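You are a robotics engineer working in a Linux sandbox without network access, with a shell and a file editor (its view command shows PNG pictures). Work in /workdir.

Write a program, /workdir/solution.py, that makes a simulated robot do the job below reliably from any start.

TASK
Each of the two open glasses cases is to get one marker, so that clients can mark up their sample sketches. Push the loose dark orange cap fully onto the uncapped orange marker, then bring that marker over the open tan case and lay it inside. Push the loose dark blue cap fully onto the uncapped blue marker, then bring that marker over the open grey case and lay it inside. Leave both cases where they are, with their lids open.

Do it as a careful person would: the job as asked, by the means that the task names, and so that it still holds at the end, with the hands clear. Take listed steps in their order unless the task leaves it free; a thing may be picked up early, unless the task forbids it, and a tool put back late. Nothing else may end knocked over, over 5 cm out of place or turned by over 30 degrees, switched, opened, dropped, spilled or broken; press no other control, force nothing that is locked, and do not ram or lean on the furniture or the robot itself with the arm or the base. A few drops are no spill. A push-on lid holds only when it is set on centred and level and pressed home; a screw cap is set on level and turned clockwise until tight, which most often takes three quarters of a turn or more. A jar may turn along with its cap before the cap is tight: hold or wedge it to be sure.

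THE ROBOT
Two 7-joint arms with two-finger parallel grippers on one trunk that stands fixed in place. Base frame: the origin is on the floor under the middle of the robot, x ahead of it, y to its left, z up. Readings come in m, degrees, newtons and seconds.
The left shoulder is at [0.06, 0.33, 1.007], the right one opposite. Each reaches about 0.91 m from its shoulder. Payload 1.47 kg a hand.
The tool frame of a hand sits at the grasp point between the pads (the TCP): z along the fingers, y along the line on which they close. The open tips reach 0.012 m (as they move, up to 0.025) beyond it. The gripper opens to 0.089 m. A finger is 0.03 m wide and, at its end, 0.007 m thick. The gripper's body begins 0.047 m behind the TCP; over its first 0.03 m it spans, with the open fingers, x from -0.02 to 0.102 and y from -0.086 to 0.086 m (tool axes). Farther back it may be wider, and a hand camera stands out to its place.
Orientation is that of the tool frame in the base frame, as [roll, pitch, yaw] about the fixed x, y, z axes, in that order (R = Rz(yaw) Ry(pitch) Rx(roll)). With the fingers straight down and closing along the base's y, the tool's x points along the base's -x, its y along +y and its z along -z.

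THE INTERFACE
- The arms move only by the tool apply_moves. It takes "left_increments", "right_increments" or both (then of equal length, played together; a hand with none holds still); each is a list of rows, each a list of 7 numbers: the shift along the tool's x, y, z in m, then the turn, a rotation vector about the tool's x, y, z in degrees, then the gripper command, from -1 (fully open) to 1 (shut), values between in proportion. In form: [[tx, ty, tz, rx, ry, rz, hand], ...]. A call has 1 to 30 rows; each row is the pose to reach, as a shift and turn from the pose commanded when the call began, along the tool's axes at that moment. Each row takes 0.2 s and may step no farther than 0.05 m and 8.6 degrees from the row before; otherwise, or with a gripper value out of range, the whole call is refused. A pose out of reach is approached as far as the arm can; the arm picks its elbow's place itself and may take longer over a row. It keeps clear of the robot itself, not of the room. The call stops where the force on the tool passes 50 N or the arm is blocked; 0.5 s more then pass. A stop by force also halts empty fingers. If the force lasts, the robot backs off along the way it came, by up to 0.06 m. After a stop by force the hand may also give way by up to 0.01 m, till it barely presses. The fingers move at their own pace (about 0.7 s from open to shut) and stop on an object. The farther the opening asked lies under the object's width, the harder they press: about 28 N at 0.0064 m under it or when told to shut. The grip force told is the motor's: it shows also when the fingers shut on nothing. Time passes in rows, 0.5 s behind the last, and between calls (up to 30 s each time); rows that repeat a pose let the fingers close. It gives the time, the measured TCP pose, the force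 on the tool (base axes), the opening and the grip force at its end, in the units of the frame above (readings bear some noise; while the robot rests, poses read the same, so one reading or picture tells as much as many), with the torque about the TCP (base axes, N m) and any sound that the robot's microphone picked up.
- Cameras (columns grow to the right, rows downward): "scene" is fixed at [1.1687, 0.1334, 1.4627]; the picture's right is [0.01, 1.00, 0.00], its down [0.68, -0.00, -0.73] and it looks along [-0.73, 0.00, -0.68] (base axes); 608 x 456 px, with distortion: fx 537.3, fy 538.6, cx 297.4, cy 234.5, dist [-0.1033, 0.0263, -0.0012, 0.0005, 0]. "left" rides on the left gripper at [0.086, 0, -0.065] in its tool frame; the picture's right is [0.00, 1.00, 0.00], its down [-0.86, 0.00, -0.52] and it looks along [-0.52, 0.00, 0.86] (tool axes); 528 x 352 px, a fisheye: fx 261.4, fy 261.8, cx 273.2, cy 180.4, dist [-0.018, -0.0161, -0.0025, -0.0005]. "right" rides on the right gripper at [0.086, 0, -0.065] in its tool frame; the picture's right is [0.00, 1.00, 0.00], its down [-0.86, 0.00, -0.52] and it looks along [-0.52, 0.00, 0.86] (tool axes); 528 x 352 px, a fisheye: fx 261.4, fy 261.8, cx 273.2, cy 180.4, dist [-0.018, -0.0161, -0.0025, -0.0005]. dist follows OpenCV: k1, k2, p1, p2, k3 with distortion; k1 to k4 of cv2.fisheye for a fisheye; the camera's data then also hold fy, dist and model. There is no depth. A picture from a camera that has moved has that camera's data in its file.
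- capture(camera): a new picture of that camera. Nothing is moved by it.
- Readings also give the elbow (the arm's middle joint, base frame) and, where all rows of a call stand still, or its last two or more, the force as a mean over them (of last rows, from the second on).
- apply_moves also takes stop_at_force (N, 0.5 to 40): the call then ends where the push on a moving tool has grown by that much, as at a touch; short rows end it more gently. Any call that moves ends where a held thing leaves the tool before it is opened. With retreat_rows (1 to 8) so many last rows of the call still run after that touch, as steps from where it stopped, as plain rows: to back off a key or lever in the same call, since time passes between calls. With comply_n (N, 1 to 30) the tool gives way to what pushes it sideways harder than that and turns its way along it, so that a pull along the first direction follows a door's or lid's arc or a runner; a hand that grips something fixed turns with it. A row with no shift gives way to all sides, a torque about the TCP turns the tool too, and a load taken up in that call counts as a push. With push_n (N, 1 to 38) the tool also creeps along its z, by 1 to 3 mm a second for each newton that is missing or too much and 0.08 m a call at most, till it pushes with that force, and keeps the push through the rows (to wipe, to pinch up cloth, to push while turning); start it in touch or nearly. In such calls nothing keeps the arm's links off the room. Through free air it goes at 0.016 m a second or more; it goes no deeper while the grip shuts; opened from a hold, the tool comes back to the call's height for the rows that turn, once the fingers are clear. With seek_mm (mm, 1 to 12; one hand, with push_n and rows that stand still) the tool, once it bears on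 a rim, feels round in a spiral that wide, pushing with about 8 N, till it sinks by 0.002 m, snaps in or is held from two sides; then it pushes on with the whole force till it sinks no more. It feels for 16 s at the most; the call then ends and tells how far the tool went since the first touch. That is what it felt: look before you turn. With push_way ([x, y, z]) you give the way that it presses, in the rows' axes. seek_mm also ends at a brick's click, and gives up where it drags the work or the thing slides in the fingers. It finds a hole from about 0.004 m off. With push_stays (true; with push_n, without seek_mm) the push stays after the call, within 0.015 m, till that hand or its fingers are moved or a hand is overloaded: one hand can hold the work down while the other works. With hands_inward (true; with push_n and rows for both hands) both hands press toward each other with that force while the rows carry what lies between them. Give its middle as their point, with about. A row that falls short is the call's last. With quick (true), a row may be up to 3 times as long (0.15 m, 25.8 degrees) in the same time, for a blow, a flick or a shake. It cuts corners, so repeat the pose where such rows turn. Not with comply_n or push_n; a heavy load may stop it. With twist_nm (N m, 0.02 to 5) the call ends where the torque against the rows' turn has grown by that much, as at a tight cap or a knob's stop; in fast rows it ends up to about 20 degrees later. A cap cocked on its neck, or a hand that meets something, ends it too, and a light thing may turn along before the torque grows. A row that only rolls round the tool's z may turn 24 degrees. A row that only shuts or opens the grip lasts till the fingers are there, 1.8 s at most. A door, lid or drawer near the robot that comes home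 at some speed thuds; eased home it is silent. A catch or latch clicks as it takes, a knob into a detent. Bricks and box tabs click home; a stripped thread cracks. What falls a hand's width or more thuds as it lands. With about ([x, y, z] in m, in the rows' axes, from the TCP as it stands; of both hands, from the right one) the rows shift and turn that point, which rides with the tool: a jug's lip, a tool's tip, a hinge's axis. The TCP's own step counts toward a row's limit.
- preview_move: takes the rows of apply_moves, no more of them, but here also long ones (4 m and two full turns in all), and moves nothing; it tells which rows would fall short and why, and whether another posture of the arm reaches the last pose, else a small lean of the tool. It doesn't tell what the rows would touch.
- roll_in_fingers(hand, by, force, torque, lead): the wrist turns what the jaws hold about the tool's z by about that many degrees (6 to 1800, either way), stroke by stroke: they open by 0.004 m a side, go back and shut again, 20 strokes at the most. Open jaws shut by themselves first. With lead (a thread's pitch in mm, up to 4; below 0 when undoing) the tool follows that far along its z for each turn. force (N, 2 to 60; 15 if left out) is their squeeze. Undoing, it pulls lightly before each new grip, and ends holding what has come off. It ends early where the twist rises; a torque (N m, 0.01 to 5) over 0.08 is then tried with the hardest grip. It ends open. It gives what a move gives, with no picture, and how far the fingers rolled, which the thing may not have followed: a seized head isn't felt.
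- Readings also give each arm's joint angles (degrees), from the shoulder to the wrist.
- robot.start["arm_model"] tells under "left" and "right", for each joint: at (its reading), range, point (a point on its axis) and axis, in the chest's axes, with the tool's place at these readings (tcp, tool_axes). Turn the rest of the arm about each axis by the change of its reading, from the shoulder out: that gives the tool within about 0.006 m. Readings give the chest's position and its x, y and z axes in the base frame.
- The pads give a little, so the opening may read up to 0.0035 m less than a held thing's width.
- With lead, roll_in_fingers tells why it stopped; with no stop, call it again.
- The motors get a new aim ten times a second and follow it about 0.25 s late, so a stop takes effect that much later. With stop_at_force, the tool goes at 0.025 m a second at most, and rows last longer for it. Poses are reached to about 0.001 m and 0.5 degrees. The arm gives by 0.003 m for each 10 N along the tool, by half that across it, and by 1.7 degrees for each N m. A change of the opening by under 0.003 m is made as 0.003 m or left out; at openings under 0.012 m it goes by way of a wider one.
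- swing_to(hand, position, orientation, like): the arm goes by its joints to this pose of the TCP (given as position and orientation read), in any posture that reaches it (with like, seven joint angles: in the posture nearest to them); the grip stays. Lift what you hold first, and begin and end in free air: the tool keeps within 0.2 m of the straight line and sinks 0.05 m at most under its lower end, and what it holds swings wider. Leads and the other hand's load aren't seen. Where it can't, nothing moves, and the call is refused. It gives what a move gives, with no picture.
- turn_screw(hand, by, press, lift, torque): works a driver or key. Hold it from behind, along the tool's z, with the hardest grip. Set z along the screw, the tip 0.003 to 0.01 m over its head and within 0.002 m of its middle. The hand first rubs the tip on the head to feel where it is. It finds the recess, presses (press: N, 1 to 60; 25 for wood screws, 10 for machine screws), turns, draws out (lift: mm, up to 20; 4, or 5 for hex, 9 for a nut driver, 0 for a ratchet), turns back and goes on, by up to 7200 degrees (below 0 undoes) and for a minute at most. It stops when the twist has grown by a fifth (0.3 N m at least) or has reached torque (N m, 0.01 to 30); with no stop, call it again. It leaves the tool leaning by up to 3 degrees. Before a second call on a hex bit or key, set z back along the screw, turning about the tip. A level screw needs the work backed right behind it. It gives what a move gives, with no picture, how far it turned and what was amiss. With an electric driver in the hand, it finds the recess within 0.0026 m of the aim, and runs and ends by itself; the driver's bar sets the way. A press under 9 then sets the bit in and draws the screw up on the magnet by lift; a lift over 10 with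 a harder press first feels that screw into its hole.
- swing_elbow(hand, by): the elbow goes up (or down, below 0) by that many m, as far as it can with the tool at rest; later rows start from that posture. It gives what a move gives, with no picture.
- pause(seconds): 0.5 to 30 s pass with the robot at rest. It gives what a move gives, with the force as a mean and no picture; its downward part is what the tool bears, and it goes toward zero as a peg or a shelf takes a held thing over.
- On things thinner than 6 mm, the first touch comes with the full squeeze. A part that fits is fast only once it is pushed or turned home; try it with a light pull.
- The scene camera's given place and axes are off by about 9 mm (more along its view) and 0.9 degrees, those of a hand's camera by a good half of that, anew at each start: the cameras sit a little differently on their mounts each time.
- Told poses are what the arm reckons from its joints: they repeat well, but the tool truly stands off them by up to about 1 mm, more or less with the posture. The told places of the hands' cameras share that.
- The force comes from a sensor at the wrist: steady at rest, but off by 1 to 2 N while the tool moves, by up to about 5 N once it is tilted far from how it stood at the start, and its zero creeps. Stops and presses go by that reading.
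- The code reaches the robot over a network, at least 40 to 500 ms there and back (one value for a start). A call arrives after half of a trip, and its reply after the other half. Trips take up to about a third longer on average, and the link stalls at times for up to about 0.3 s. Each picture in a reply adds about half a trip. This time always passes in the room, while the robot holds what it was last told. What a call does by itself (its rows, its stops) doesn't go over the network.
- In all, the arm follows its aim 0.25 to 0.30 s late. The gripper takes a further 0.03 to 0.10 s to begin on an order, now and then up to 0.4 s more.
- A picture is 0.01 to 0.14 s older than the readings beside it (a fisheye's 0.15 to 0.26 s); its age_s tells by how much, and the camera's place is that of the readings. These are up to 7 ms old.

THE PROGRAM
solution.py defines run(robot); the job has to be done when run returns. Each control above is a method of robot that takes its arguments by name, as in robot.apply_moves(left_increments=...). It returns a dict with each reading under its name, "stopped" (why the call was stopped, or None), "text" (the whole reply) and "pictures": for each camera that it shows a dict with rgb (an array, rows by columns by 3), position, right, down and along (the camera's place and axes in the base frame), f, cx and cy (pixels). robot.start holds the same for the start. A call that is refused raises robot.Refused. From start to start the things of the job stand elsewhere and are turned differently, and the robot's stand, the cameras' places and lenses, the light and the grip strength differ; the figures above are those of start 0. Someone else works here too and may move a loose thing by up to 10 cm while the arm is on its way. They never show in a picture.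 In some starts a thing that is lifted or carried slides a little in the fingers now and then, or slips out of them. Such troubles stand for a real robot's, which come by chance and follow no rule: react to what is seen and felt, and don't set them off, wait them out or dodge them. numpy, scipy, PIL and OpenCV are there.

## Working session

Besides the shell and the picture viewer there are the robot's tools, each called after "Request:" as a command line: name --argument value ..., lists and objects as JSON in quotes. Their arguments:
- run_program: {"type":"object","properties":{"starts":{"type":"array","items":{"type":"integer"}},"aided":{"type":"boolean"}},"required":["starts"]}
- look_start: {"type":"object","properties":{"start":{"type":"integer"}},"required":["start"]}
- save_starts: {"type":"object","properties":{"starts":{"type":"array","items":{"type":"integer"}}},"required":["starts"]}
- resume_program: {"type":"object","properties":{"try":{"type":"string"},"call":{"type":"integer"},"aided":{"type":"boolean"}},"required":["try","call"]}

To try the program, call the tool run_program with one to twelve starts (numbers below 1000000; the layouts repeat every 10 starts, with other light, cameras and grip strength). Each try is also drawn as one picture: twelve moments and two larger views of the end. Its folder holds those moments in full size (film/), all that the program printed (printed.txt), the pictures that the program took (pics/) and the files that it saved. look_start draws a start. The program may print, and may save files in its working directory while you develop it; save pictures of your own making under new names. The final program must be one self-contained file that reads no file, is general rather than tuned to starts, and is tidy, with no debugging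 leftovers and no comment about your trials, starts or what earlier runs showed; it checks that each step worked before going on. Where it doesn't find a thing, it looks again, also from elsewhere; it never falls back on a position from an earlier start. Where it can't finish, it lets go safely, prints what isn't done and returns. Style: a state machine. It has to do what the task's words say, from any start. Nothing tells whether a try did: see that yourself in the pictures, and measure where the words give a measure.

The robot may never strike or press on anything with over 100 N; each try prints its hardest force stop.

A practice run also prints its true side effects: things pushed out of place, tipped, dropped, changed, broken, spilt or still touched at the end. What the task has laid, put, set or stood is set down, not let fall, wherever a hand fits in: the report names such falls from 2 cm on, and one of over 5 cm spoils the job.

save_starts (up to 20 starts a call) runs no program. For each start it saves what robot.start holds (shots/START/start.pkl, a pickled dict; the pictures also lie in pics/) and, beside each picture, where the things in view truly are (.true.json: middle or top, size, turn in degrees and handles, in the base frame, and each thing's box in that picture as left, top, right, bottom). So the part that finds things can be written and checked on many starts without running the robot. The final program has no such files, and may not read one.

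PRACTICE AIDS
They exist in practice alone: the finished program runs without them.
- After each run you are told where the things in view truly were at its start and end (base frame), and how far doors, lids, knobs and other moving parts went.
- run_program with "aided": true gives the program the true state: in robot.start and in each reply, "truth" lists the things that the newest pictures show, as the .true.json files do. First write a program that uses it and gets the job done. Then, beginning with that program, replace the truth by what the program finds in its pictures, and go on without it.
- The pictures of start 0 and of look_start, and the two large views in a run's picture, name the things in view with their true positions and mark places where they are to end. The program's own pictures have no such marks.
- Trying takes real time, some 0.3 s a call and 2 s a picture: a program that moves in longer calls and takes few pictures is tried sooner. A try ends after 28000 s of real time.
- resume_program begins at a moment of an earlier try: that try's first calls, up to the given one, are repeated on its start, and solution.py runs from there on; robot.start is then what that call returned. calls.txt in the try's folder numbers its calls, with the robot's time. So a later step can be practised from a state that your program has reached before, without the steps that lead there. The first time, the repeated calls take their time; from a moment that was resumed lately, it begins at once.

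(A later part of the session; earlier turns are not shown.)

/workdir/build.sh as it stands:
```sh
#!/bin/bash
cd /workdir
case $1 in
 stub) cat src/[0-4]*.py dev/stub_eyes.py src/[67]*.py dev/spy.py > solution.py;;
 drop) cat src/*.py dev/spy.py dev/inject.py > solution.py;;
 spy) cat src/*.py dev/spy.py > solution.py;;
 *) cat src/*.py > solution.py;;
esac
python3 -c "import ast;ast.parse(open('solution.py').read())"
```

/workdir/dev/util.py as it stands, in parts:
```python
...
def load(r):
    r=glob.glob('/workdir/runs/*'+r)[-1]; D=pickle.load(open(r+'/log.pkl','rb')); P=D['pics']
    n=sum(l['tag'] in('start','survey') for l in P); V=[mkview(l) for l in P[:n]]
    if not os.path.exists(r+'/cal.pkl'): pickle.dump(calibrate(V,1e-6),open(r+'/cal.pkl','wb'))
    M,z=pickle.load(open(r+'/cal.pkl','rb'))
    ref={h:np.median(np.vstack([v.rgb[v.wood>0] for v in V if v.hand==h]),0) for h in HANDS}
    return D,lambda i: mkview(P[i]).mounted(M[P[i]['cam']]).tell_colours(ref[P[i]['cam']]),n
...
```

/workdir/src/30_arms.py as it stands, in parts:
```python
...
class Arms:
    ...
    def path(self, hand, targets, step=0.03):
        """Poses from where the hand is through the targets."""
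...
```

Request:
run_program --starts '[100,101,102,103,104,105,106,107,108,109]'

```text
start 100: the program ran to its end; ended at 620 s after 326 calls; force stops 0; side effects: none; picture: runs/020_start100/film.png
truly, at the start (base frame, m): carrot orange marker middle [0.695, 0.02, 0.758], turned -90.0 degrees; tan case top [0.58, 0.4, 0.752], turned -40.0 degrees; harbour blue marker middle [0.625, -0.03, 0.758], turned -90.0 degrees; grey case top [0.524, -0.138, 0.752], turned -18.0 degrees; harbour blue marker cap middle [0.58, 0.11, 0.769], turned -90.0 degrees; tan glasses case middle [0.58, 0.4, 0.761], turned -40.0 degrees; grey case lid middle [0.543, -0.08, 0.808], turned to 100.0 degrees (shut 0.0, open 100.0); tan case lid middle [0.619, 0.447, 0.808], turned to 100.0 degrees (shut 0.0, open 100.0); carrot orange marker cap middle [0.68, 0.1, 0.769], turned -90.0 degrees; grey glasses case middle [0.524, -0.138, 0.761], turned -18.0 degrees
truly, at the end (base frame, m): carrot orange marker middle [0.576, 0.402, 0.76], turned -130.0 degrees; tan case top [0.58, 0.4, 0.752], turned -40.0 degrees; harbour blue marker middle [0.52, -0.137, 0.76], turned -108.0 degrees; grey case top [0.523, -0.138, 0.752], turned -18.0 degrees; tan case lid middle [0.619, 0.447, 0.808], turned to 100.0 degrees (shut 0.0, open 100.0); tan glasses case middle [0.58, 0.4, 0.761], turned -40.0 degrees; carrot orange marker cap middle [0.625, 0.362, 0.76], turned -130.0 degrees; harbour blue marker cap middle [0.58, -0.157, 0.76], turned -108.0 degrees; grey glasses case middle [0.523, -0.138, 0.761], turned -18.0 degrees; caliper slide middle [0.827, -0.367, 0.753], slid to 0.0 (shut 0.0, open 0.15); grey case lid middle [0.542, -0.08, 0.808], turned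 to 100.0 degrees (shut 0.0, open 100.0); eraser middle [0.83, -0.26, 0.756], turned -20.0 degrees; caliper middle [0.824, -0.434, 0.752], turned -90.0 degrees; black felt pen cap middle [0.886, -0.112, 0.757], turned -120.0 degrees
truly, parts that move: grey case lid turns from 0 (shut) to 100 (open) degrees: 100 at the start, 100 to 100 on the way, 100 at the end; tan case lid turns from 0 (shut) to 100 (open) degrees: 100 at the start, 100 to 100 on the way, 100 at the end; caliper slide slides from 0 (shut) to 150 (open) mm: 0 at the start, 0 to 0 on the way, 0 at the end; ruler roller turns from 0 (shut) to 360 (open) degrees: 0.1 at the start, 0.1 to 0.1 on the way, 0.1 at the end
Both markers are capped and lie in their cases.

start 101: the program ran to its end; ended at 516 s after 312 calls; force stops 0; side effects: none; picture: runs/020_start101/film.png
truly, at the start (base frame, m): carrot orange marker middle [0.695, 0.02, 0.758], turned -90.0 degrees; tan case top [0.593, 0.279, 0.752], turned 72.0 degrees; harbour blue marker middle [0.625, -0.03, 0.758], turned -90.0 degrees; grey case top [0.643, -0.177, 0.752], turned -23.0 degrees; tan case lid middle [0.535, 0.297, 0.808], turned to 100.0 degrees (shut 0.0, open 100.0); harbour blue marker cap middle [0.58, 0.11, 0.769], turned -90.0 degrees; grey case lid middle [0.667, -0.121, 0.808], turned to 100.0 degrees (shut 0.0, open 100.0); tan glasses case middle [0.593, 0.279, 0.761], turned 72.0 degrees; grey glasses case middle [0.643, -0.177, 0.761], turned -23.0 degrees; carrot orange marker cap middle [0.68, 0.1, 0.769], turned -90.0 degrees
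truly, at the end (base frame, m): carrot orange marker middle [0.59, 0.275, 0.76], turned -17.0 degrees; tan case top [0.593, 0.278, 0.752], turned 72.0 degrees; harbour blue marker middle [0.638, -0.179, 0.76], turned -113.0 degrees; grey case top [0.643, -0.177, 0.752], turned -23.0 degrees; tan case lid middle [0.535, 0.297, 0.808], turned to 100.0 degrees (shut 0.0, open 100.0); tan glasses case middle [0.593, 0.278, 0.761], turned 72.0 degrees; carrot orange marker cap middle [0.609, 0.335, 0.76], turned -17.0 degrees; harbour blue marker cap middle [0.696, -0.203, 0.76], turned 177.0 degrees; grey glasses case middle [0.643, -0.177, 0.761], turned -23.0 degrees; grey case lid middle [0.667, -0.121, 0.808], turned to 100.0 degrees (shut 0.0, open 100.0); caliper slide middle [0.827, -0.367, 0.753], slid to 0.0 (shut 0.0, open 0.15); eraser middle [0.83, -0.26, 0.756], turned -20.0 degrees; caliper middle [0.824, -0.434, 0.752], turned -90.0 degrees; black felt pen cap middle [0.886, -0.112, 0.757], turned -120.0 degrees; lens cloth middle [0.97, -0.5, 0.75], its own corners [[0.89, -0.431, 0.75], [0.9, -0.58, 0.75], [1.05, -0.57, 0.75], [1.04, -0.42, 0.75]], 100% lying open
truly, parts that move: tan case lid turns from 0 (shut) to 100 (open) degrees: 100 at the start, 100 to 100 on the way, 100 at the end; grey case lid turns from 0 (shut) to 100 (open) degrees: 100 at the start, 100 to 100 on the way, 100 at the end; caliper slide slides from 0 (shut) to 150 (open) mm: 0 at the start, 0 to 0 on the way, 0 at the end; ruler roller turns from 0 (shut) to 360 (open) degrees: 0.1 at the start, 0.1 to 0.1 on the way, 0.1 at the end
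Both markers are capped and lie in their cases.

start 102: the program ran to its end; ended at 815 s after 455 calls; force stops 0; side effects: none; picture: runs/020_start102/film.png
truly, at the start (base frame, m): carrot orange marker middle [0.695, -0.03, 0.758], turned -90.0 degrees; tan case top [0.492, 0.247, 0.752], turned -62.0 degrees; harbour blue marker middle [0.625, -0.08, 0.758], turned -90.0 degrees; grey case top [0.669, -0.182, 0.752], turned -20.0 degrees; tan case lid middle [0.546, 0.276, 0.808], turned to 100.0 degrees (shut 0.0, open 100.0); tan glasses case middle [0.492, 0.247, 0.761], turned -62.0 degrees; harbour blue marker cap middle [0.58, 0.06, 0.769], turned -90.0 degrees; grey case lid middle [0.689, -0.125, 0.808], turned to 100.0 degrees (shut 0.0, open 100.0); grey glasses case middle [0.669, -0.182, 0.761], turned -20.0 degrees; carrot orange marker cap middle [0.68, 0.05, 0.769], turned -90.0 degrees
truly, at the end (base frame, m): carrot orange marker middle [0.495, 0.245, 0.76], turned -152.0 degrees; tan case top [0.495, 0.241, 0.752], turned -61.0 degrees; harbour blue marker middle [0.665, -0.183, 0.76], turned -109.0 degrees; grey case top [0.669, -0.182, 0.752], turned -20.0 degrees; tan case lid middle [0.549, 0.271, 0.808], turned to 100.0 degrees (shut 0.0, open 100.0); tan glasses case middle [0.495, 0.241, 0.761], turned -61.0 degrees; grey glasses case middle [0.669, -0.182, 0.761], turned -20.0 degrees; carrot orange marker cap middle [0.525, 0.189, 0.76], turned 32.0 degrees; harbour blue marker cap middle [0.725, -0.204, 0.76], turned 71.0 degrees; grey case lid middle [0.689, -0.125, 0.808], turned to 100.0 degrees (shut 0.0, open 100.0); eraser middle [0.83, -0.31, 0.756], turned -20.0 degrees; caliper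 slide middle [0.827, -0.417, 0.753], slid to 0.0 (shut 0.0, open 0.15); caliper middle [0.824, -0.484, 0.752], turned -90.0 degrees; black felt pen cap middle [0.886, -0.162, 0.757], turned -120.0 degrees; sunglasses sketch middle [1.018, 0.286, 0.75], its own corners [[0.844, 0.318, 0.75], [0.943, 0.126, 0.75], [1.191, 0.254, 0.75], [1.092, 0.446, 0.75]], 100% lying open; blank sheet middle [0.884, 0.632, 0.75], its own corners [[0.854, 0.806, 0.75], [0.708, 0.647, 0.75], [0.913, 0.458, 0.75], [1.06, 0.617, 0.75]], 100% lying open
truly, parts that move: tan case lid turns from 0 (shut) to 100 (open) degrees: 100 at the start, 100 to 100 on the way, 100 at the end; grey case lid turns from 0 (shut) to 100 (open) degrees: 100 at the start, 100 to 100 on the way, 100 at the end; caliper slide slides from 0 (shut) to 150 (open) mm: 0 at the start, 0 to 0 on the way, 0 at the end; ruler roller turns from 0 (shut) to 360 (open) degrees: 0.1 at the start, 0.1 to 0.1 on the way, 0.1 at the end
Both markers are capped and lie in their cases.

start 103: the program ran to its end; ended at 511 s after 300 calls; force stops 0; side effects: none; picture: runs/020_start103/film.png
truly, at the start (base frame, m): carrot orange marker middle [0.695, -0.03, 0.758], turned -90.0 degrees; tan case top [0.688, 0.165, 0.752], turned 80.0 degrees; harbour blue marker middle [0.625, -0.08, 0.758], turned -90.0 degrees; grey case top [0.615, -0.241, 0.752], turned -156.0 degrees; tan case lid middle [0.628, 0.175, 0.808], turned to 100.0 degrees (shut 0.0, open 100.0); harbour blue marker cap middle [0.58, 0.06, 0.769], turned -90.0 degrees; grey case lid middle [0.64, -0.297, 0.808], turned to 100.0 degrees (shut 0.0, open 100.0); carrot orange marker cap middle [0.68, 0.05, 0.769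], turned -90.0 degrees; tan glasses case middle [0.688, 0.165, 0.761], turned 80.0 degrees; grey glasses case middle [0.615, -0.241, 0.761], turned -156.0 degrees
truly, at the end (base frame, m): carrot orange marker middle [0.691, 0.169, 0.76], turned 170.0 degrees; tan case top [0.688, 0.166, 0.752], turned 80.0 degrees; harbour blue marker middle [0.611, -0.244, 0.76], turned -66.0 degrees; grey case top [0.614, -0.239, 0.752], turned -156.0 degrees; grey case lid middle [0.639, -0.295, 0.808], turned to 100.0 degrees (shut 0.0, open 100.0); grey glasses case middle [0.614, -0.239, 0.761], turned -156.0 degrees; tan case lid middle [0.628, 0.176, 0.808], turned to 100.0 degrees (shut 0.0, open 100.0); harbour blue marker cap middle [0.67, -0.218, 0.76], turned -66.0 degrees; tan glasses case middle [0.688, 0.166, 0.761], turned 80.0 degrees; eraser middle [0.83, -0.31, 0.756], turned -20.0 degrees; carrot orange marker cap middle [0.68, 0.106, 0.76], turned 170.0 degrees; caliper slide middle [0.827, -0.417, 0.753], slid to 0.0 (shut 0.0, open 0.15); caliper middle [0.824, -0.484, 0.752], turned -90.0 degrees; black felt pen cap middle [0.886, -0.162, 0.757], turned -120.0 degrees; sunglasses sketch middle [1.018, 0.286, 0.75], its own corners [[0.844, 0.318, 0.75], [0.943, 0.126, 0.75], [1.191, 0.254, 0.75], [1.092, 0.446, 0.75]], 100% lying open; blank sheet middle [0.884, 0.632, 0.75], its own corners [[0.854, 0.806, 0.75], [0.708, 0.647, 0.75], [0.913, 0.458, 0.75], [1.06, 0.617, 0.75]], 100% lying open
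truly, parts that move: tan case lid turns from 0 (shut) to 100 (open) degrees: 100 at the start, 100 to 100 on the way, 100 at the end; grey case lid turns from 0 (shut) to 100 (open) degrees: 100 at the start, 100 to 100 on the way, 100 at the end; caliper slide slides from 0 (shut) to 150 (open) mm: 0 at the start, 0 to 0 on the way, 0 at the end; ruler roller turns from 0 (shut) to 360 (open) degrees: 0.1 at the start, 0.1 to 0.1 on the way, 0.1 at the end
Both markers are capped and lie in their cases.

start 104: the program ran to its end; ended at 764 s after 360 calls; force stops 0; side effects: none; picture: runs/020_start104/film.png
truly, at the start (base frame, m): carrot orange marker middle [0.695, -0.03, 0.758], turned -90.0 degrees; tan case top [0.577, 0.305, 0.752], turned 152.0 degrees; harbour blue marker middle [0.625, -0.08, 0.758], turned -90.0 degrees; grey case top [0.54, -0.221, 0.752], turned -90.0 degrees; grey case lid middle [0.601, -0.221, 0.808], turned to 100.0 degrees (shut 0.0, open 100.0); grey glasses case middle [0.54, -0.221, 0.761], turned -90.0 degrees; tan case lid middle [0.548, 0.251, 0.808], turned to 100.0 degrees (shut 0.0, open 100.0); harbour blue marker cap middle [0.58, 0.06, 0.769], turned -90.0 degrees; tan glasses case middle [0.577, 0.305, 0.761], turned 152.0 degrees; carrot orange marker cap middle [0.68, 0.05, 0.769], turned -90.0 degrees; eraser middle [0.83, -0.31, 0.756], turned -20.0 degrees
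truly, at the end (base frame, m): carrot orange marker middle [0.572, 0.306, 0.76], turned 62.0 degrees; tan case top [0.577, 0.305, 0.752], turned 152.0 degrees; harbour blue marker middle [0.538, -0.225, 0.76], turned 0.0 degrees; grey case top [0.54, -0.222, 0.752], turned -90.0 degrees; tan case lid middle [0.548, 0.251, 0.808], turned to 100.0 degrees (shut 0.0, open 100.0); grey case lid middle [0.601, -0.222, 0.808], turned to 100.0 degrees (shut 0.0, open 100.0); tan glasses case middle [0.577, 0.305, 0.761], turned 152.0 degrees; carrot orange marker cap middle [0.628, 0.276, 0.76], turned 62.0 degrees; grey glasses case middle [0.54, -0.222, 0.761], turned -90.0 degrees; harbour blue marker cap middle [0.538, -0.162, 0.76], turned 180.0 degrees; eraser middle [0.83, -0.31, 0.756], turned -20.0 degrees; caliper slide middle [0.827, -0.417, 0.753], slid to 0.0 (shut 0.0, open 0.15); caliper middle [0.824, -0.484, 0.752], turned -90.0 degrees; black felt pen cap middle [0.886, -0.162, 0.757], turned -120.0 degrees
truly, parts that move: grey case lid turns from 0 (shut) to 100 (open) degrees: 100 at the start, 100 to 100 on the way, 100 at the end; tan case lid turns from 0 (shut) to 100 (open) degrees: 100 at the start, 100 to 100 on the way, 100 at the end; caliper slide slides from 0 (shut) to 150 (open) mm: 0 at the start, 0 to 0 on the way, 0 at the end; ruler roller turns from 0 (shut) to 360 (open) degrees: 0.1 at the start, 0.1 to 0.1 on the way, 0.1 at the end
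Both markers are capped and lie in their cases.

start 105: the program ran to its end; ended at 507 s after 320 calls; force stops 0; side effects: none; picture: runs/020_start105/film.png
truly, at the start (base frame, m): carrot orange marker middle [0.645, -0.03, 0.758], turned -90.0 degrees; tan case top [0.557, 0.189, 0.752], turned 12.0 degrees; harbour blue marker middle [0.575, -0.08, 0.758], turned -90.0 degrees; grey case top [0.501, -0.255, 0.752], turned -2.0 degrees; tan case lid middle [0.544, 0.249, 0.808], turned to 100.0 degrees (shut 0.0, open 100.0); tan glasses case middle [0.557, 0.189, 0.761], turned 12.0 degrees; harbour blue marker cap middle [0.53, 0.06, 0.769], turned -90.0 degrees; grey case lid middle [0.503, -0.194, 0.808], turned to 100.0 degrees (shut 0.0, open 100.0); carrot orange marker cap middle [0.63, 0.05, 0.769], turned -90.0 degrees; grey glasses case middle [0.501, -0.255, 0.761], turned -2.0 degrees
truly, at the end (base frame, m): carrot orange marker middle [0.554, 0.188, 0.76], turned -77.0 degrees; tan case top [0.557, 0.189, 0.752], turned 12.0 degrees; harbour blue marker middle [0.496, -0.257, 0.76], turned -92.0 degrees; grey case top [0.5, -0.255, 0.752], turned -2.0 degrees; tan case lid middle [0.544, 0.249, 0.808], turned to 100.0 degrees (shut 0.0, open 100.0); harbour blue marker cap middle [0.56, -0.259, 0.76], turned 88.0 degrees; grey case lid middle [0.503, -0.194, 0.808], turned to 100.0 degrees (shut 0.0, open 100.0); grey glasses case middle [0.5, -0.255, 0.761], turned -2.0 degrees; carrot orange marker cap middle [0.616, 0.202, 0.76], turned 103.0 degrees; tan glasses case middle [0.557, 0.189, 0.761], turned 12.0 degrees; eraser middle [0.78, -0.31, 0.756], turned -20.0 degrees; caliper slide middle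 [0.777, -0.417, 0.753], slid to 0.0 (shut 0.0, open 0.15); caliper middle [0.774, -0.484, 0.752], turned -90.0 degrees; black felt pen cap middle [0.836, -0.162, 0.757], turned -120.0 degrees; sunglasses sketch middle [0.968, 0.286, 0.75], its own corners [[0.794, 0.318, 0.75], [0.893, 0.126, 0.75], [1.141, 0.254, 0.75], [1.042, 0.446, 0.75]], 100% lying open; blank sheet middle [0.834, 0.632, 0.75], its own corners [[0.804, 0.806, 0.75], [0.658, 0.647, 0.75], [0.863, 0.458, 0.75], [1.01, 0.617, 0.75]], 100% lying open
truly, parts that move: tan case lid turns from 0 (shut) to 100 (open) degrees: 100 at the start, 100 to 100 on the way, 100 at the end; grey case lid turns from 0 (shut) to 100 (open) degrees: 100 at the start, 100 to 100 on the way, 100 at the end; caliper slide slides from 0 (shut) to 150 (open) mm: 0 at the start, 0 to 0 on the way, 0 at the end; ruler roller turns from 0 (shut) to 360 (open) degrees: 0.1 at the start, 0.1 to 0.1 on the way, 0.1 at the end
Both markers are capped and lie in their cases.

start 106: the program ran to its end; ended at 573 s after 315 calls; force stops 0; side effects: none; picture: runs/020_start106/film.png
truly, at the start (base frame, m): carrot orange marker middle [0.695, 0.02, 0.758], turned -90.0 degrees; tan case top [0.523, 0.247, 0.752], turned 16.0 degrees; harbour blue marker middle [0.625, -0.03, 0.758], turned -90.0 degrees; grey case top [0.604, -0.196, 0.752], turned 3.0 degrees; tan case lid middle [0.506, 0.306, 0.808], turned to 100.0 degrees (shut 0.0, open 100.0); grey case lid middle [0.601, -0.135, 0.808], turned to 100.0 degrees (shut 0.0, open 100.0); tan glasses case middle [0.523, 0.247, 0.761], turned 16.0 degrees; grey glasses case middle [0.604, -0.196, 0.761], turned 3.0 degrees; harbour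 blue marker cap middle [0.58, 0.11, 0.769], turned -90.0 degrees; carrot orange marker cap middle [0.68, 0.1, 0.769], turned -90.0 degrees
truly, at the end (base frame, m): carrot orange marker middle [0.517, 0.244, 0.76], turned -74.0 degrees; tan case top [0.521, 0.246, 0.752], turned 16.0 degrees; harbour blue marker middle [0.6, -0.199, 0.76], turned -87.0 degrees; grey case top [0.604, -0.196, 0.752], turned 3.0 degrees; tan case lid middle [0.505, 0.305, 0.808], turned to 100.0 degrees (shut 0.0, open 100.0); carrot orange marker cap middle [0.578, 0.262, 0.76], turned -74.0 degrees; tan glasses case middle [0.521, 0.246, 0.761], turned 16.0 degrees; grey glasses case middle [0.604, -0.196, 0.761], turned 3.0 degrees; harbour blue marker cap middle [0.664, -0.196, 0.76], turned -87.0 degrees; grey case lid middle [0.601, -0.135, 0.808], turned to 100.0 degrees (shut 0.0, open 100.0); caliper slide middle [0.827, -0.367, 0.753], slid to 0.0 (shut 0.0, open 0.15); eraser middle [0.83, -0.26, 0.756], turned -20.0 degrees; caliper middle [0.824, -0.434, 0.752], turned -90.0 degrees; black felt pen cap middle [0.886, -0.112, 0.757], turned -120.0 degrees; sunglasses sketch middle [1.018, 0.336, 0.75], its own corners [[0.844, 0.368, 0.75], [0.943, 0.176, 0.75], [1.191, 0.304, 0.75], [1.092, 0.496, 0.75]], 100% lying open; black felt pen middle [1.031, 0.234, 0.755], turned -49.0 degrees
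truly, parts that move: tan case lid turns from 0 (shut) to 100 (open) degrees: 100 at the start, 100 to 100 on the way, 100 at the end; grey case lid turns from 0 (shut) to 100 (open) degrees: 100 at the start, 100 to 100 on the way, 100 at the end; caliper slide slides from 0 (shut) to 150 (open) mm: 0 at the start, 0 to 0 on the way, 0 at the end; ruler roller turns from 0 (shut) to 360 (open) degrees: 0.1 at the start, 0.1 to 0.1 on the way, 0.1 at the end
Both markers are capped and lie in their cases.

start 107: the program ran to its end; ended at 663 s after 324 calls; force stops 0; side effects: none; picture: runs/020_start107/film.png
truly, at the start (base frame, m): carrot orange marker middle [0.645, 0.02, 0.758], turned -90.0 degrees; tan case top [0.642, 0.174, 0.752], turned -11.0 degrees; harbour blue marker middle [0.575, -0.03, 0.758], turned -90.0 degrees; grey case top [0.497, -0.247, 0.752], turned -120.0 degrees; tan case lid middle [0.654, 0.234, 0.808], turned to 100.0 degrees (shut 0.0, open 100.0); tan glasses case middle [0.642, 0.174, 0.761], turned -11.0 degrees; grey case lid middle [0.55, -0.277, 0.808], turned to 100.0 degrees (shut 0.0, open 100.0); harbour blue marker cap middle [0.53, 0.11, 0.769], turned -90.0 degrees; grey glasses case middle [0.497, -0.247, 0.761], turned -120.0 degrees; carrot orange marker cap middle [0.63, 0.1, 0.769], turned -90.0 degrees
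truly, at the end (base frame, m): carrot orange marker middle [0.636, 0.17, 0.76], turned -101.0 degrees; tan case top [0.641, 0.174, 0.752], turned -11.0 degrees; harbour blue marker middle [0.493, -0.247, 0.76], turned -30.0 degrees; grey case top [0.498, -0.244, 0.752], turned -120.0 degrees; grey case lid middle [0.551, -0.275, 0.808], turned to 100.0 degrees (shut 0.0, open 100.0); tan case lid middle [0.653, 0.234, 0.808], turned to 100.0 degrees (shut 0.0, open 100.0); grey glasses case middle [0.498, -0.244, 0.761], turned -120.0 degrees; harbour blue marker cap middle [0.525, -0.192, 0.76], turned -30.0 degrees; tan glasses case middle [0.641, 0.174, 0.761], turned -11.0 degrees; carrot orange marker cap middle [0.699, 0.158, 0.76], turned 79.0 degrees; caliper slide middle [0.777, -0.367, 0.753], slid to 0.0 (shut 0.0, open 0.15); eraser middle [0.78, -0.26, 0.756], turned -20.0 degrees; caliper middle [0.774, -0.434, 0.752], turned -90.0 degrees; black felt pen cap middle [0.836, -0.112, 0.757], turned -120.0 degrees; sunglasses sketch middle [0.968, 0.336, 0.75], its own corners [[0.794, 0.368, 0.75], [0.893, 0.176, 0.75], [1.141, 0.304, 0.75], [1.042, 0.496, 0.75]], 100% lying open; black felt pen middle [0.981, 0.234, 0.755], turned -49.0 degrees
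truly, parts that move: tan case lid turns from 0 (shut) to 100 (open) degrees: 100 at the start, 100 to 100 on the way, 100 at the end; grey case lid turns from 0 (shut) to 100 (open) degrees: 100 at the start, 100 to 100 on the way, 100 at the end; caliper slide slides from 0 (shut) to 150 (open) mm: 0 at the start, 0 to 0 on the way, 0 at the end; ruler roller turns from 0 (shut) to 360 (open) degrees: 0.1 at the start, 0.1 to 0.1 on the way, 0.1 at the end
Both markers are capped and lie in their cases.

start 108: the program ran to its end; ended at 645 s after 313 calls; force stops 0; side effects: none; picture: runs/020_start108/film.png
truly, at the start (base frame, m): carrot orange marker middle [0.595, -0.03, 0.758], turned -90.0 degrees; tan case top [0.423, 0.247, 0.752], turned 53.0 degrees; harbour blue marker middle [0.525, -0.08, 0.758], turned -90.0 degrees; grey case top [0.421, -0.281, 0.752], turned -102.0 degrees; tan case lid middle [0.374, 0.283, 0.808], turned to 100.0 degrees (shut 0.0, open 100.0); grey case lid middle [0.481, -0.293, 0.808], turned to 100.0 degrees (shut 0.0, open 100.0); tan glasses case middle [0.423, 0.247, 0.761], turned 53.0 degrees; grey glasses case middle [0.421, -0.281, 0.761], turned -102.0 degrees; harbour blue marker cap middle [0.48, 0.06, 0.769], turned -90.0 degrees; carrot orange marker cap middle [0.58, 0.05, 0.769], turned -90.0 degrees; eraser middle [0.73, -0.31, 0.756], turned -20.0 degrees; black felt pen cap middle [0.786, -0.162, 0.757], turned -120.0 degrees
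truly, at the end (base frame, m): carrot orange marker middle [0.42, 0.245, 0.76], turned -37.0 degrees; tan case top [0.423, 0.247, 0.752], turned 53.0 degrees; harbour blue marker middle [0.42, -0.277, 0.76], turned 169.0 degrees; grey case top [0.421, -0.281, 0.752], turned -102.0 degrees; grey case lid middle [0.481, -0.293, 0.808], turned to 100.0 degrees (shut 0.0, open 100.0); carrot orange marker cap middle [0.458, 0.296, 0.76], turned 143.0 degrees; grey glasses case middle [0.421, -0.281, 0.761], turned -102.0 degrees; harbour blue marker cap middle [0.408, -0.34, 0.76], turned -8.0 degrees; tan case lid middle [0.374, 0.283, 0.808], turned to 100.0 degrees (shut 0.0, open 100.0); tan glasses case middle [0.423, 0.247, 0.761], turned 53.0 degrees; eraser middle [0.73, -0.31, 0.756], turned -20.0 degrees; caliper slide middle [0.727, -0.417, 0.753], slid to 0.0 (shut 0.0, open 0.15); caliper middle [0.724, -0.484, 0.752], turned -90.0 degrees; sunglasses sketch middle [0.918, 0.286, 0.75], its own corners [[0.744, 0.318, 0.75], [0.843, 0.126, 0.75], [1.091, 0.254, 0.75], [0.992, 0.446, 0.75]], 100% lying open; blank sheet middle [0.784, 0.632, 0.75], its own corners [[0.754, 0.806, 0.75], [0.608, 0.647, 0.75], [0.813, 0.458, 0.75], [0.96, 0.617, 0.75]], 100% lying open
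truly, parts that move: tan case lid turns from 0 (shut) to 100 (open) degrees: 100 at the start, 100 to 100 on the way, 100 at the end; grey case lid turns from 0 (shut) to 100 (open) degrees: 100 at the start, 100 to 100 on the way, 100 at the end; caliper slide slides from 0 (shut) to 150 (open) mm: 0 at the start, 0 to 0 on the way, 0 at the end; ruler roller turns from 0 (shut) to 360 (open) degrees: 0.1 at the start, 0.1 to 0.1 on the way, 0.1 at the end
Both markers are capped and lie in their cases.

start 109: the program ran to its end; ended at 609 s after 317 calls; force stops 0; side effects: none; picture: runs/020_start109/film.png
truly, at the start (base frame, m): carrot orange marker middle [0.645, -0.03, 0.758], turned -90.0 degrees; tan case top [0.643, 0.296, 0.752], turned 100.0 degrees; harbour blue marker middle [0.575, -0.08, 0.758], turned -90.0 degrees; grey case top [0.615, -0.292, 0.752], turned -174.0 degrees; grey case lid middle [0.622, -0.353, 0.808], turned to 100.0 degrees (shut 0.0, open 100.0); grey glasses case middle [0.615, -0.292, 0.761], turned -174.0 degrees; tan case lid middle [0.583, 0.285, 0.808], turned to 100.0 degrees (shut 0.0, open 100.0); harbour blue marker cap middle [0.53, 0.06, 0.769], turned -90.0 degrees; carrot orange marker cap middle [0.63, 0.05, 0.769], turned -90.0 degrees; tan glasses case middle [0.643, 0.296, 0.761], turned 100.0 degrees; eraser middle [0.78, -0.31, 0.756], turned -20.0 degrees; black felt pen cap middle [0.836, -0.162, 0.757], turned -120.0 degrees; caliper slide middle [0.777, -0.417, 0.753], slid to 0.0 (shut 0.0, open 0.15)
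truly, at the end (base frame, m): carrot orange marker middle [0.644, 0.3, 0.76], turned -170.0 degrees; tan case top [0.643, 0.296, 0.752], turned 100.0 degrees; harbour blue marker middle [0.612, -0.297, 0.76], turned -84.0 degrees; grey case top [0.615, -0.292, 0.752], turned -174.0 degrees; tan case lid middle [0.583, 0.285, 0.808], turned to 100.0 degrees (shut 0.0, open 100.0); grey case lid middle [0.622, -0.353, 0.808], turned to 100.0 degrees (shut 0.0, open 100.0); tan glasses case middle [0.643, 0.296, 0.761], turned 100.0 degrees; grey glasses case middle [0.615, -0.292, 0.761], turned -174.0 degrees; carrot orange marker cap middle [0.655, 0.237, 0.76], turned -170.0 degrees; harbour blue marker cap middle [0.675, -0.29, 0.76], turned 104.0 degrees; eraser middle [0.78, -0.31, 0.756], turned -20.0 degrees; caliper slide middle [0.777, -0.417, 0.753], slid to 0.0 (shut 0.0, open 0.15); caliper middle [0.774, -0.484, 0.752], turned -90.0 degrees; black felt pen cap middle [0.836, -0.162, 0.757], turned -120.0 degrees; sunglasses sketch middle [0.968, 0.286, 0.75], its own corners [[0.794, 0.318, 0.75], [0.893, 0.126, 0.75], [1.141, 0.254, 0.75], [1.042, 0.446, 0.75]], 100% lying open; black felt pen middle [0.981, 0.184, 0.755], turned -49.0 degrees
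truly, parts that move: grey case lid turns from 0 (shut) to 100 (open) degrees: 100 at the start, 100 to 100 on the way, 100 at the end; tan case lid turns from 0 (shut) to 100 (open) degrees: 100 at the start, 100 to 100 on the way, 100 at the end; caliper slide slides from 0 (shut) to 150 (open) mm: 0 at the start, 0 to 0 on the way, 0 at the end; ruler roller turns from 0 (shut) to 360 (open) degrees: 0.1 at the start, 0.1 to 0.1 on the way, 0.1 at the end
The blue cap slipped out of the left hand.
Both markers are capped and lie in their cases.
```

View /workdir/runs/020_start102/film.png

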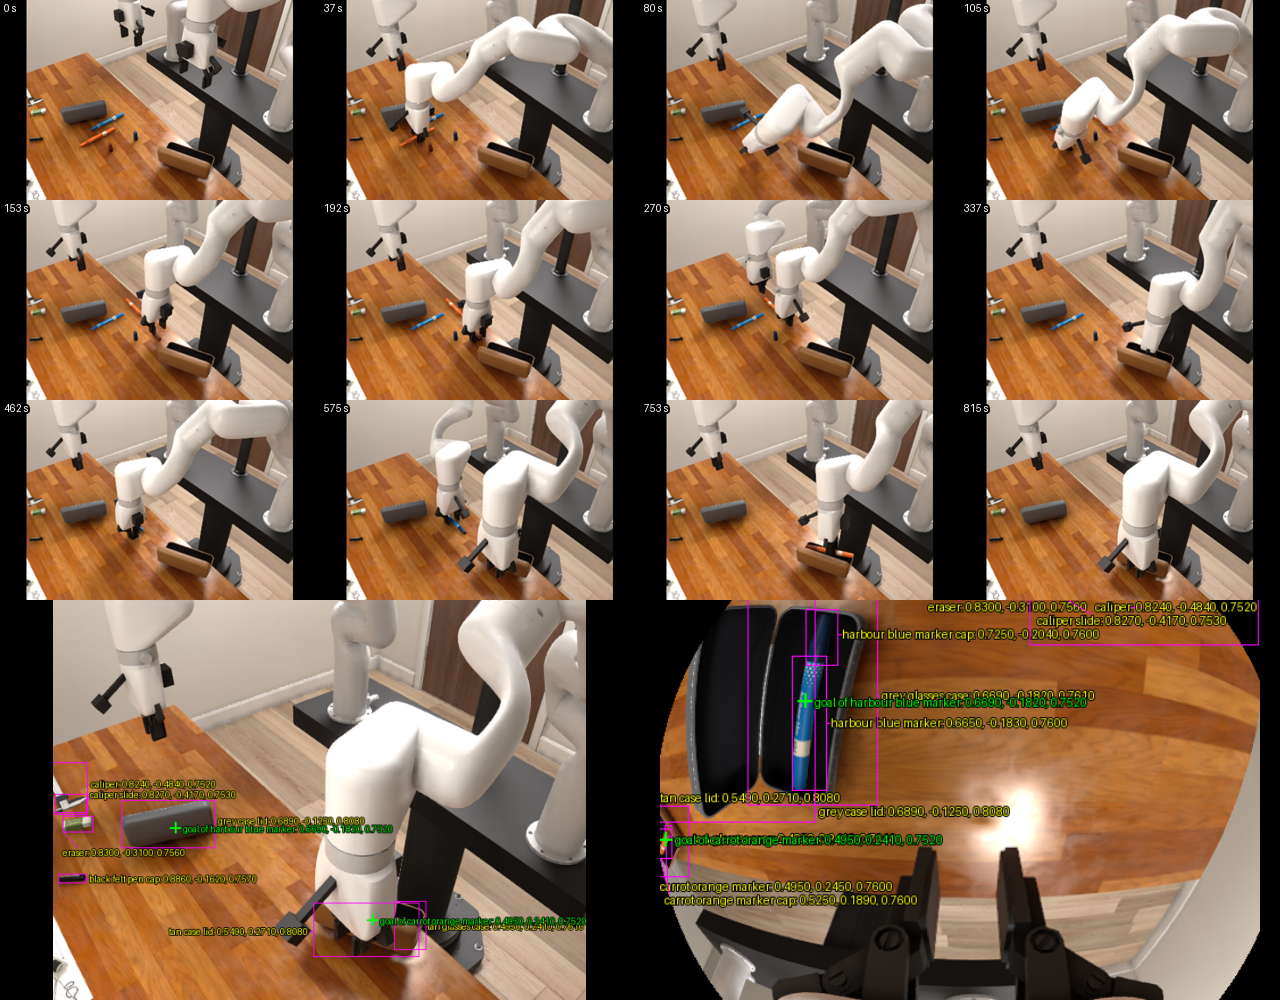

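```bash
cd /workdir && cat runs/020_start102/printed.txt; head -5 runs/020_start102/calls.txt | cut -c1-250; ls runs/020_start102/pics | wc -l; ls runs/020_start102/pics | head -12; cat runs/020_start102/pics/$(ls runs/020_start102/pics | grep json | sed -n 12p) | head -c 900
```

```text
Both markers are capped and lie in their cases.
1 4.2 s apply_moves
2 4.3 s capture
3 4.5 s capture
4 9.4 s apply_moves
5 9.6 s capture
216
000_left.json
000_left.png
000_right.json
000_right.png
000_scene.json
000_scene.png
002_left.json
002_left.png
003_right.json
003_right.png
006_left.json
006_left.png
{"position": [0.7651, -0.0202, 0.9001], "right": [-0.0091, -0.9946, 0.1037], "down": [-0.9123, 0.0506, 0.4064], "along": [-0.4095, -0.091, -0.9078], "f": 261.4, "cx": 273.2, "cy": 180.4, "fy": 261.8, "dist": [-0.018, -0.0161, -0.0025, -0.0005], "model": "fisheye", "age_s": 0.231}
```

```bash
cd /workdir && python3 - <<'E'
import glob,json,os
T={int(l.split()[0]):l.split()[1] for l in open('runs/020_start102/calls.txt') if l[0].isdigit()}
for f in sorted(glob.glob('runs/020_start102/pics/*.json')):
    b=os.path.basename(f); n=int(b[:3])
    if n>150 and (n<215 or n>340): print(b[:-5],T.get(n),json.load(open(f))['position'],end=' | ')
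E
```

```text
155_left 277.2 [0.4934, -0.0589, 0.8406] | 157_left 279.7 [0.4933, -0.0708, 0.841] | 161_left 284.7 [0.4925, -0.0788, 0.8415] | 164_left 289.3 [0.4937, -0.0931, 0.8408] | 167_left 293.6 [0.4937, -0.0936, 0.8853] | 175_left 307.9 [0.4962, 0.1133, 0.8707] | 176_right 308.0 [0.4902, -0.2647, 0.8705] | 202_left 359.4 [0.497, 0.1091, 0.8856] | 203_right 359.5 [0.4909, -0.2609, 0.8859] | 210_left 371.5 [0.4935, 0.0021, 0.8858] | 358_left 634.5 [0.5372, 0.1669, 0.8852] | 359_right 636.7 [0.5419, -0.203, 0.8853] | 366_right 643.3 [0.5379, 0.059, 0.8862] | 371_right 653.7 [0.5385, 0.0582, 0.8408] | 374_right 658.9 [0.539, 0.058, 0.8867] | 378_right 675.7 [0.7325, -0.2271, 0.9009] | 384_right 689.8 [0.7329, -0.2289, 0.905] | 391_left 697.7 [0.5146, 0.2428, 1.0097] | 395_left 704.4 [0.5235, 0.1558, 0.8847] | 398_left 708.5 [0.52, 0.1712, 0.8887] | 403_left 724.1 [0.5246, 0.1751, 0.8448] | 407_left 732.5 [0.5247, 0.175, 0.8896] | 410_left 737.9 [0.5113, 0.166, 0.8979] | 416_left 747.9 [0.5128, 0.1658, 0.9028] | 420_left 750.1 [0.5147, 0.2419, 1.0104] | 425_left 760.3 [0.5362, 0.1606, 0.8848] | 428_left 766.1 [0.5283, 0.173, 0.8879] | 433_left 779.1 [0.5291, 0.1738, 0.8424] | 436_left 785.5 [0.5298, 0.1741, 0.888] | 439_left 790.5 [0.5146, 0.1664, 0.8988] | 445_left 797.0 [0.5165, 0.1661, 0.9033] | 450_left 804.7 [0.5158, 0.2411, 1.01] | 454_left 811.2 [0.5253, 0.155, 0.8846] | 457_left None [0.5216, 0.1709, 0.8885] | 462_left None [0.5256, 0.1725, 0.8446] | 465_left None [0.5254, 0.1727, 0.8898] | 468_left None [0.5153, 0.1664, 0.8981] | 475_left None [0.5173, 0.1662, 0.9027] | 479_left None [0.5141, 0.2379, 1.01] | 483_left None [0.5244, 0.1536, 0.8843] | 486_left None [0.5212, 0.1697, 0.8887] | 490_left None [0.5254, 0.1713, 0.8439] | 494_left None [0.5247, 0.1708,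 0.8891] | 497_left None [0.5142, 0.1646, 0.8986] | 503_left None [0.5167, 0.1654, 0.9042] | 
```

```bash
cd /workdir && cat > dev/pv.py <<'E'
import sys,glob,cv2,numpy as np
ims=[]
for a in sys.argv[2:]:
    r,idx=a.split(':'); d=glob.glob('/workdir/runs/*'+r)[-1]
    for i in idx.split(','):
        f=sorted(glob.glob(d+'/pics/%03d_*.png'%int(i)))[0]; im=cv2.imread(f); cv2.putText(im,r+' '+f.split('/')[-1],(5,15),0,0.45,(0,255,0)); ims.append(im)
n=int(sys.argv[1])
while len(ims)%n: ims.append(ims[0]*0)
cv2.imwrite('/workdir/dev/a.png',np.vstack([np.hstack(ims[i:i+n]) for i in range(0,len(ims),n)]))
E
python3 dev/pv.py 3 020_start102:391,395,398,416,420,479
```

```text
(no output)
```

View /workdir/dev/a.png

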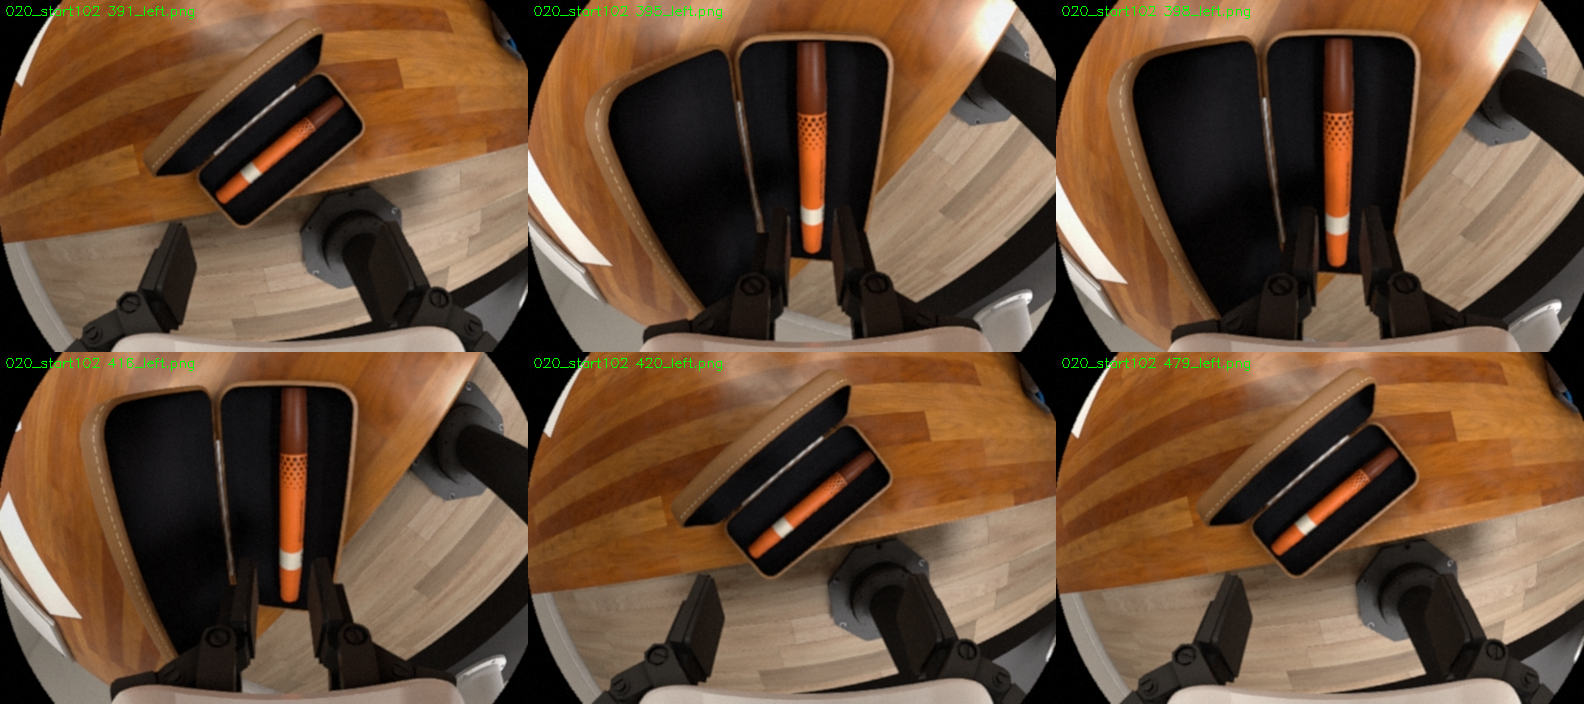

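```bash
cd /workdir && cp solution.py dev/final_v1.py && for s in 100 101 103 104 105 106 107 108 109; do python3 - $s <<'E'
import glob,json,os,sys
fs=sorted(glob.glob('/workdir/runs/020_start%s/pics/*.json'%sys.argv[1]))
print(sys.argv[1],[os.path.basename(f)[:5] for f in fs[8:] if json.load(open(f))['position'][2]>0.97 and int(os.path.basename(f)[:3])>12], 'last',os.path.basename(fs[-1]))
E
done; ./build.sh spy
```

```text
100 ['366_l', '370_r'] last 370_right.json
101 ['349_l', '353_r'] last 353_right.json
103 ['333_l', '339_r'] last 339_right.json
104 ['404_l', '408_r'] last 408_right.json
105 ['354_l', '360_r'] last 360_right.json
106 ['351_l', '357_r'] last 357_right.json
107 ['363_l', '369_r'] last 369_right.json
108 ['353_l', '359_r'] last 359_right.json
109 ['240_l', '360_l', '364_r'] last 364_right.json
```

Request:
run_program --starts '[102,104]' --aided true

```text
start 102: the program ran to its end; ended at 758 s after 419 calls; force stops 0; side effects: none; picture: runs/021_start102/film.png
truly, at the start (base frame, m): carrot orange marker middle [0.695, -0.03, 0.758], turned -90.0 degrees; tan case top [0.492, 0.247, 0.752], turned -62.0 degrees; harbour blue marker middle [0.625, -0.08, 0.758], turned -90.0 degrees; grey case top [0.669, -0.182, 0.752], turned -20.0 degrees; tan case lid middle [0.546, 0.276, 0.808], turned to 100.0 degrees (shut 0.0, open 100.0); tan glasses case middle [0.492, 0.247, 0.761], turned -62.0 degrees; harbour blue marker cap middle [0.58, 0.06, 0.769], turned -90.0 degrees; grey case lid middle [0.689, -0.125, 0.808], turned to 100.0 degrees (shut 0.0, open 100.0); grey glasses case middle [0.669, -0.182, 0.761], turned -20.0 degrees; carrot orange marker cap middle [0.68, 0.05, 0.769], turned -90.0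 degrees
truly, at the end (base frame, m): carrot orange marker middle [0.49, 0.244, 0.76], turned -151.0 degrees; tan case top [0.495, 0.243, 0.752], turned -61.0 degrees; harbour blue marker middle [0.666, -0.183, 0.76], turned -110.0 degrees; grey case top [0.669, -0.182, 0.752], turned -20.0 degrees; tan case lid middle [0.549, 0.272, 0.808], turned to 100.0 degrees (shut 0.0, open 100.0); tan glasses case middle [0.495, 0.243, 0.761], turned -61.0 degrees; grey glasses case middle [0.669, -0.182, 0.761], turned -20.0 degrees; harbour blue marker cap middle [0.726, -0.204, 0.76], turned 70.0 degrees; carrot orange marker cap middle [0.521, 0.189, 0.76], turned -158.0 degrees; grey case lid middle [0.689, -0.125, 0.808], turned to 100.0 degrees (shut 0.0, open 100.0); eraser middle [0.83, -0.31, 0.756], turned -20.0 degrees; caliper slide middle [0.827, -0.417, 0.753], slid to 0.0 (shut 0.0, open 0.15); caliper middle [0.824, -0.484, 0.752], turned -90.0 degrees; black felt pen cap middle [0.886, -0.162, 0.757], turned -120.0 degrees; blank sheet middle [0.884, 0.632, 0.75], its own corners [[0.854, 0.806, 0.75], [0.708, 0.647, 0.75], [0.913, 0.458, 0.75], [1.06, 0.617, 0.75]], 100% lying open
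truly, parts that move: tan case lid turns from 0 (shut) to 100 (open) degrees: 100 at the start, 100 to 100 on the way, 100 at the end; grey case lid turns from 0 (shut) to 100 (open) degrees: 100 at the start, 100 to 100 on the way, 100 at the end; caliper slide slides from 0 (shut) to 150 (open) mm: 0 at the start, 0 to 0 on the way, 0 at the end; ruler roller turns from 0 (shut) to 360 (open) degrees: 0.1 at the start, 0.1 to 0.1 on the way, 0.1 at the end
{'Both markers are capped and lie in': 1}

start 104: the program ran to its end; ended at 686 s after 324 calls; force stops 0; side effects: none; picture: runs/021_start104/film.png
truly, at the start (base frame, m): carrot orange marker middle [0.695, -0.03, 0.758], turned -90.0 degrees; tan case top [0.577, 0.305, 0.752], turned 152.0 degrees; harbour blue marker middle [0.625, -0.08, 0.758], turned -90.0 degrees; grey case top [0.54, -0.221, 0.752], turned -90.0 degrees; grey case lid middle [0.601, -0.221, 0.808], turned to 100.0 degrees (shut 0.0, open 100.0); grey glasses case middle [0.54, -0.221, 0.761], turned -90.0 degrees; tan case lid middle [0.548, 0.251, 0.808], turned to 100.0 degrees (shut 0.0, open 100.0); harbour blue marker cap middle [0.58, 0.06, 0.769], turned -90.0 degrees; tan glasses case middle [0.577, 0.305, 0.761], turned 152.0 degrees; carrot orange marker cap middle [0.68, 0.05, 0.769], turned -90.0 degrees; eraser middle [0.83, -0.31, 0.756], turned -20.0 degrees
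truly, at the end (base frame, m): carrot orange marker middle [0.569, 0.301, 0.76], turned -118.0 degrees; tan case top [0.576, 0.305, 0.752], turned 152.0 degrees; harbour blue marker middle [0.537, -0.225, 0.76], turned -1.0 degrees; grey case top [0.54, -0.221, 0.752], turned -90.0 degrees; tan case lid middle [0.548, 0.251, 0.808], turned to 100.0 degrees (shut 0.0, open 100.0); grey case lid middle [0.601, -0.222, 0.808], turned to 100.0 degrees (shut 0.0, open 100.0); tan glasses case middle [0.576, 0.305, 0.761], turned 152.0 degrees; carrot orange marker cap middle [0.625, 0.271, 0.76], turned 62.0 degrees; grey glasses case middle [0.54, -0.221, 0.761], turned -90.0 degrees; harbour blue marker cap middle [0.538, -0.162, 0.76], turned -1.0 degrees; eraser middle [0.83, -0.31, 0.756], turned -20.0 degrees; caliper slide middle [0.827, -0.417, 0.753], slid to 0.0 (shut 0.0, open 0.15); caliper middle [0.824, -0.484, 0.752], turned -90.0 degrees; black felt pen cap middle [0.886, -0.162, 0.757], turned -120.0 degrees
truly, parts that move: grey case lid turns from 0 (shut) to 100 (open) degrees: 100 at the start, 100 to 100 on the way, 100 at the end; tan case lid turns from 0 (shut) to 100 (open) degrees: 100 at the start, 100 to 100 on the way, 100 at the end; caliper slide slides from 0 (shut) to 150 (open) mm: 0 at the start, 0 to 0 on the way, 0 at the end; ruler roller turns from 0 (shut) to 360 (open) degrees: 0.1 at the start, 0.1 to 0.1 on the way, 0.1 at the end
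{'Both markers are capped and lie in': 1}
```

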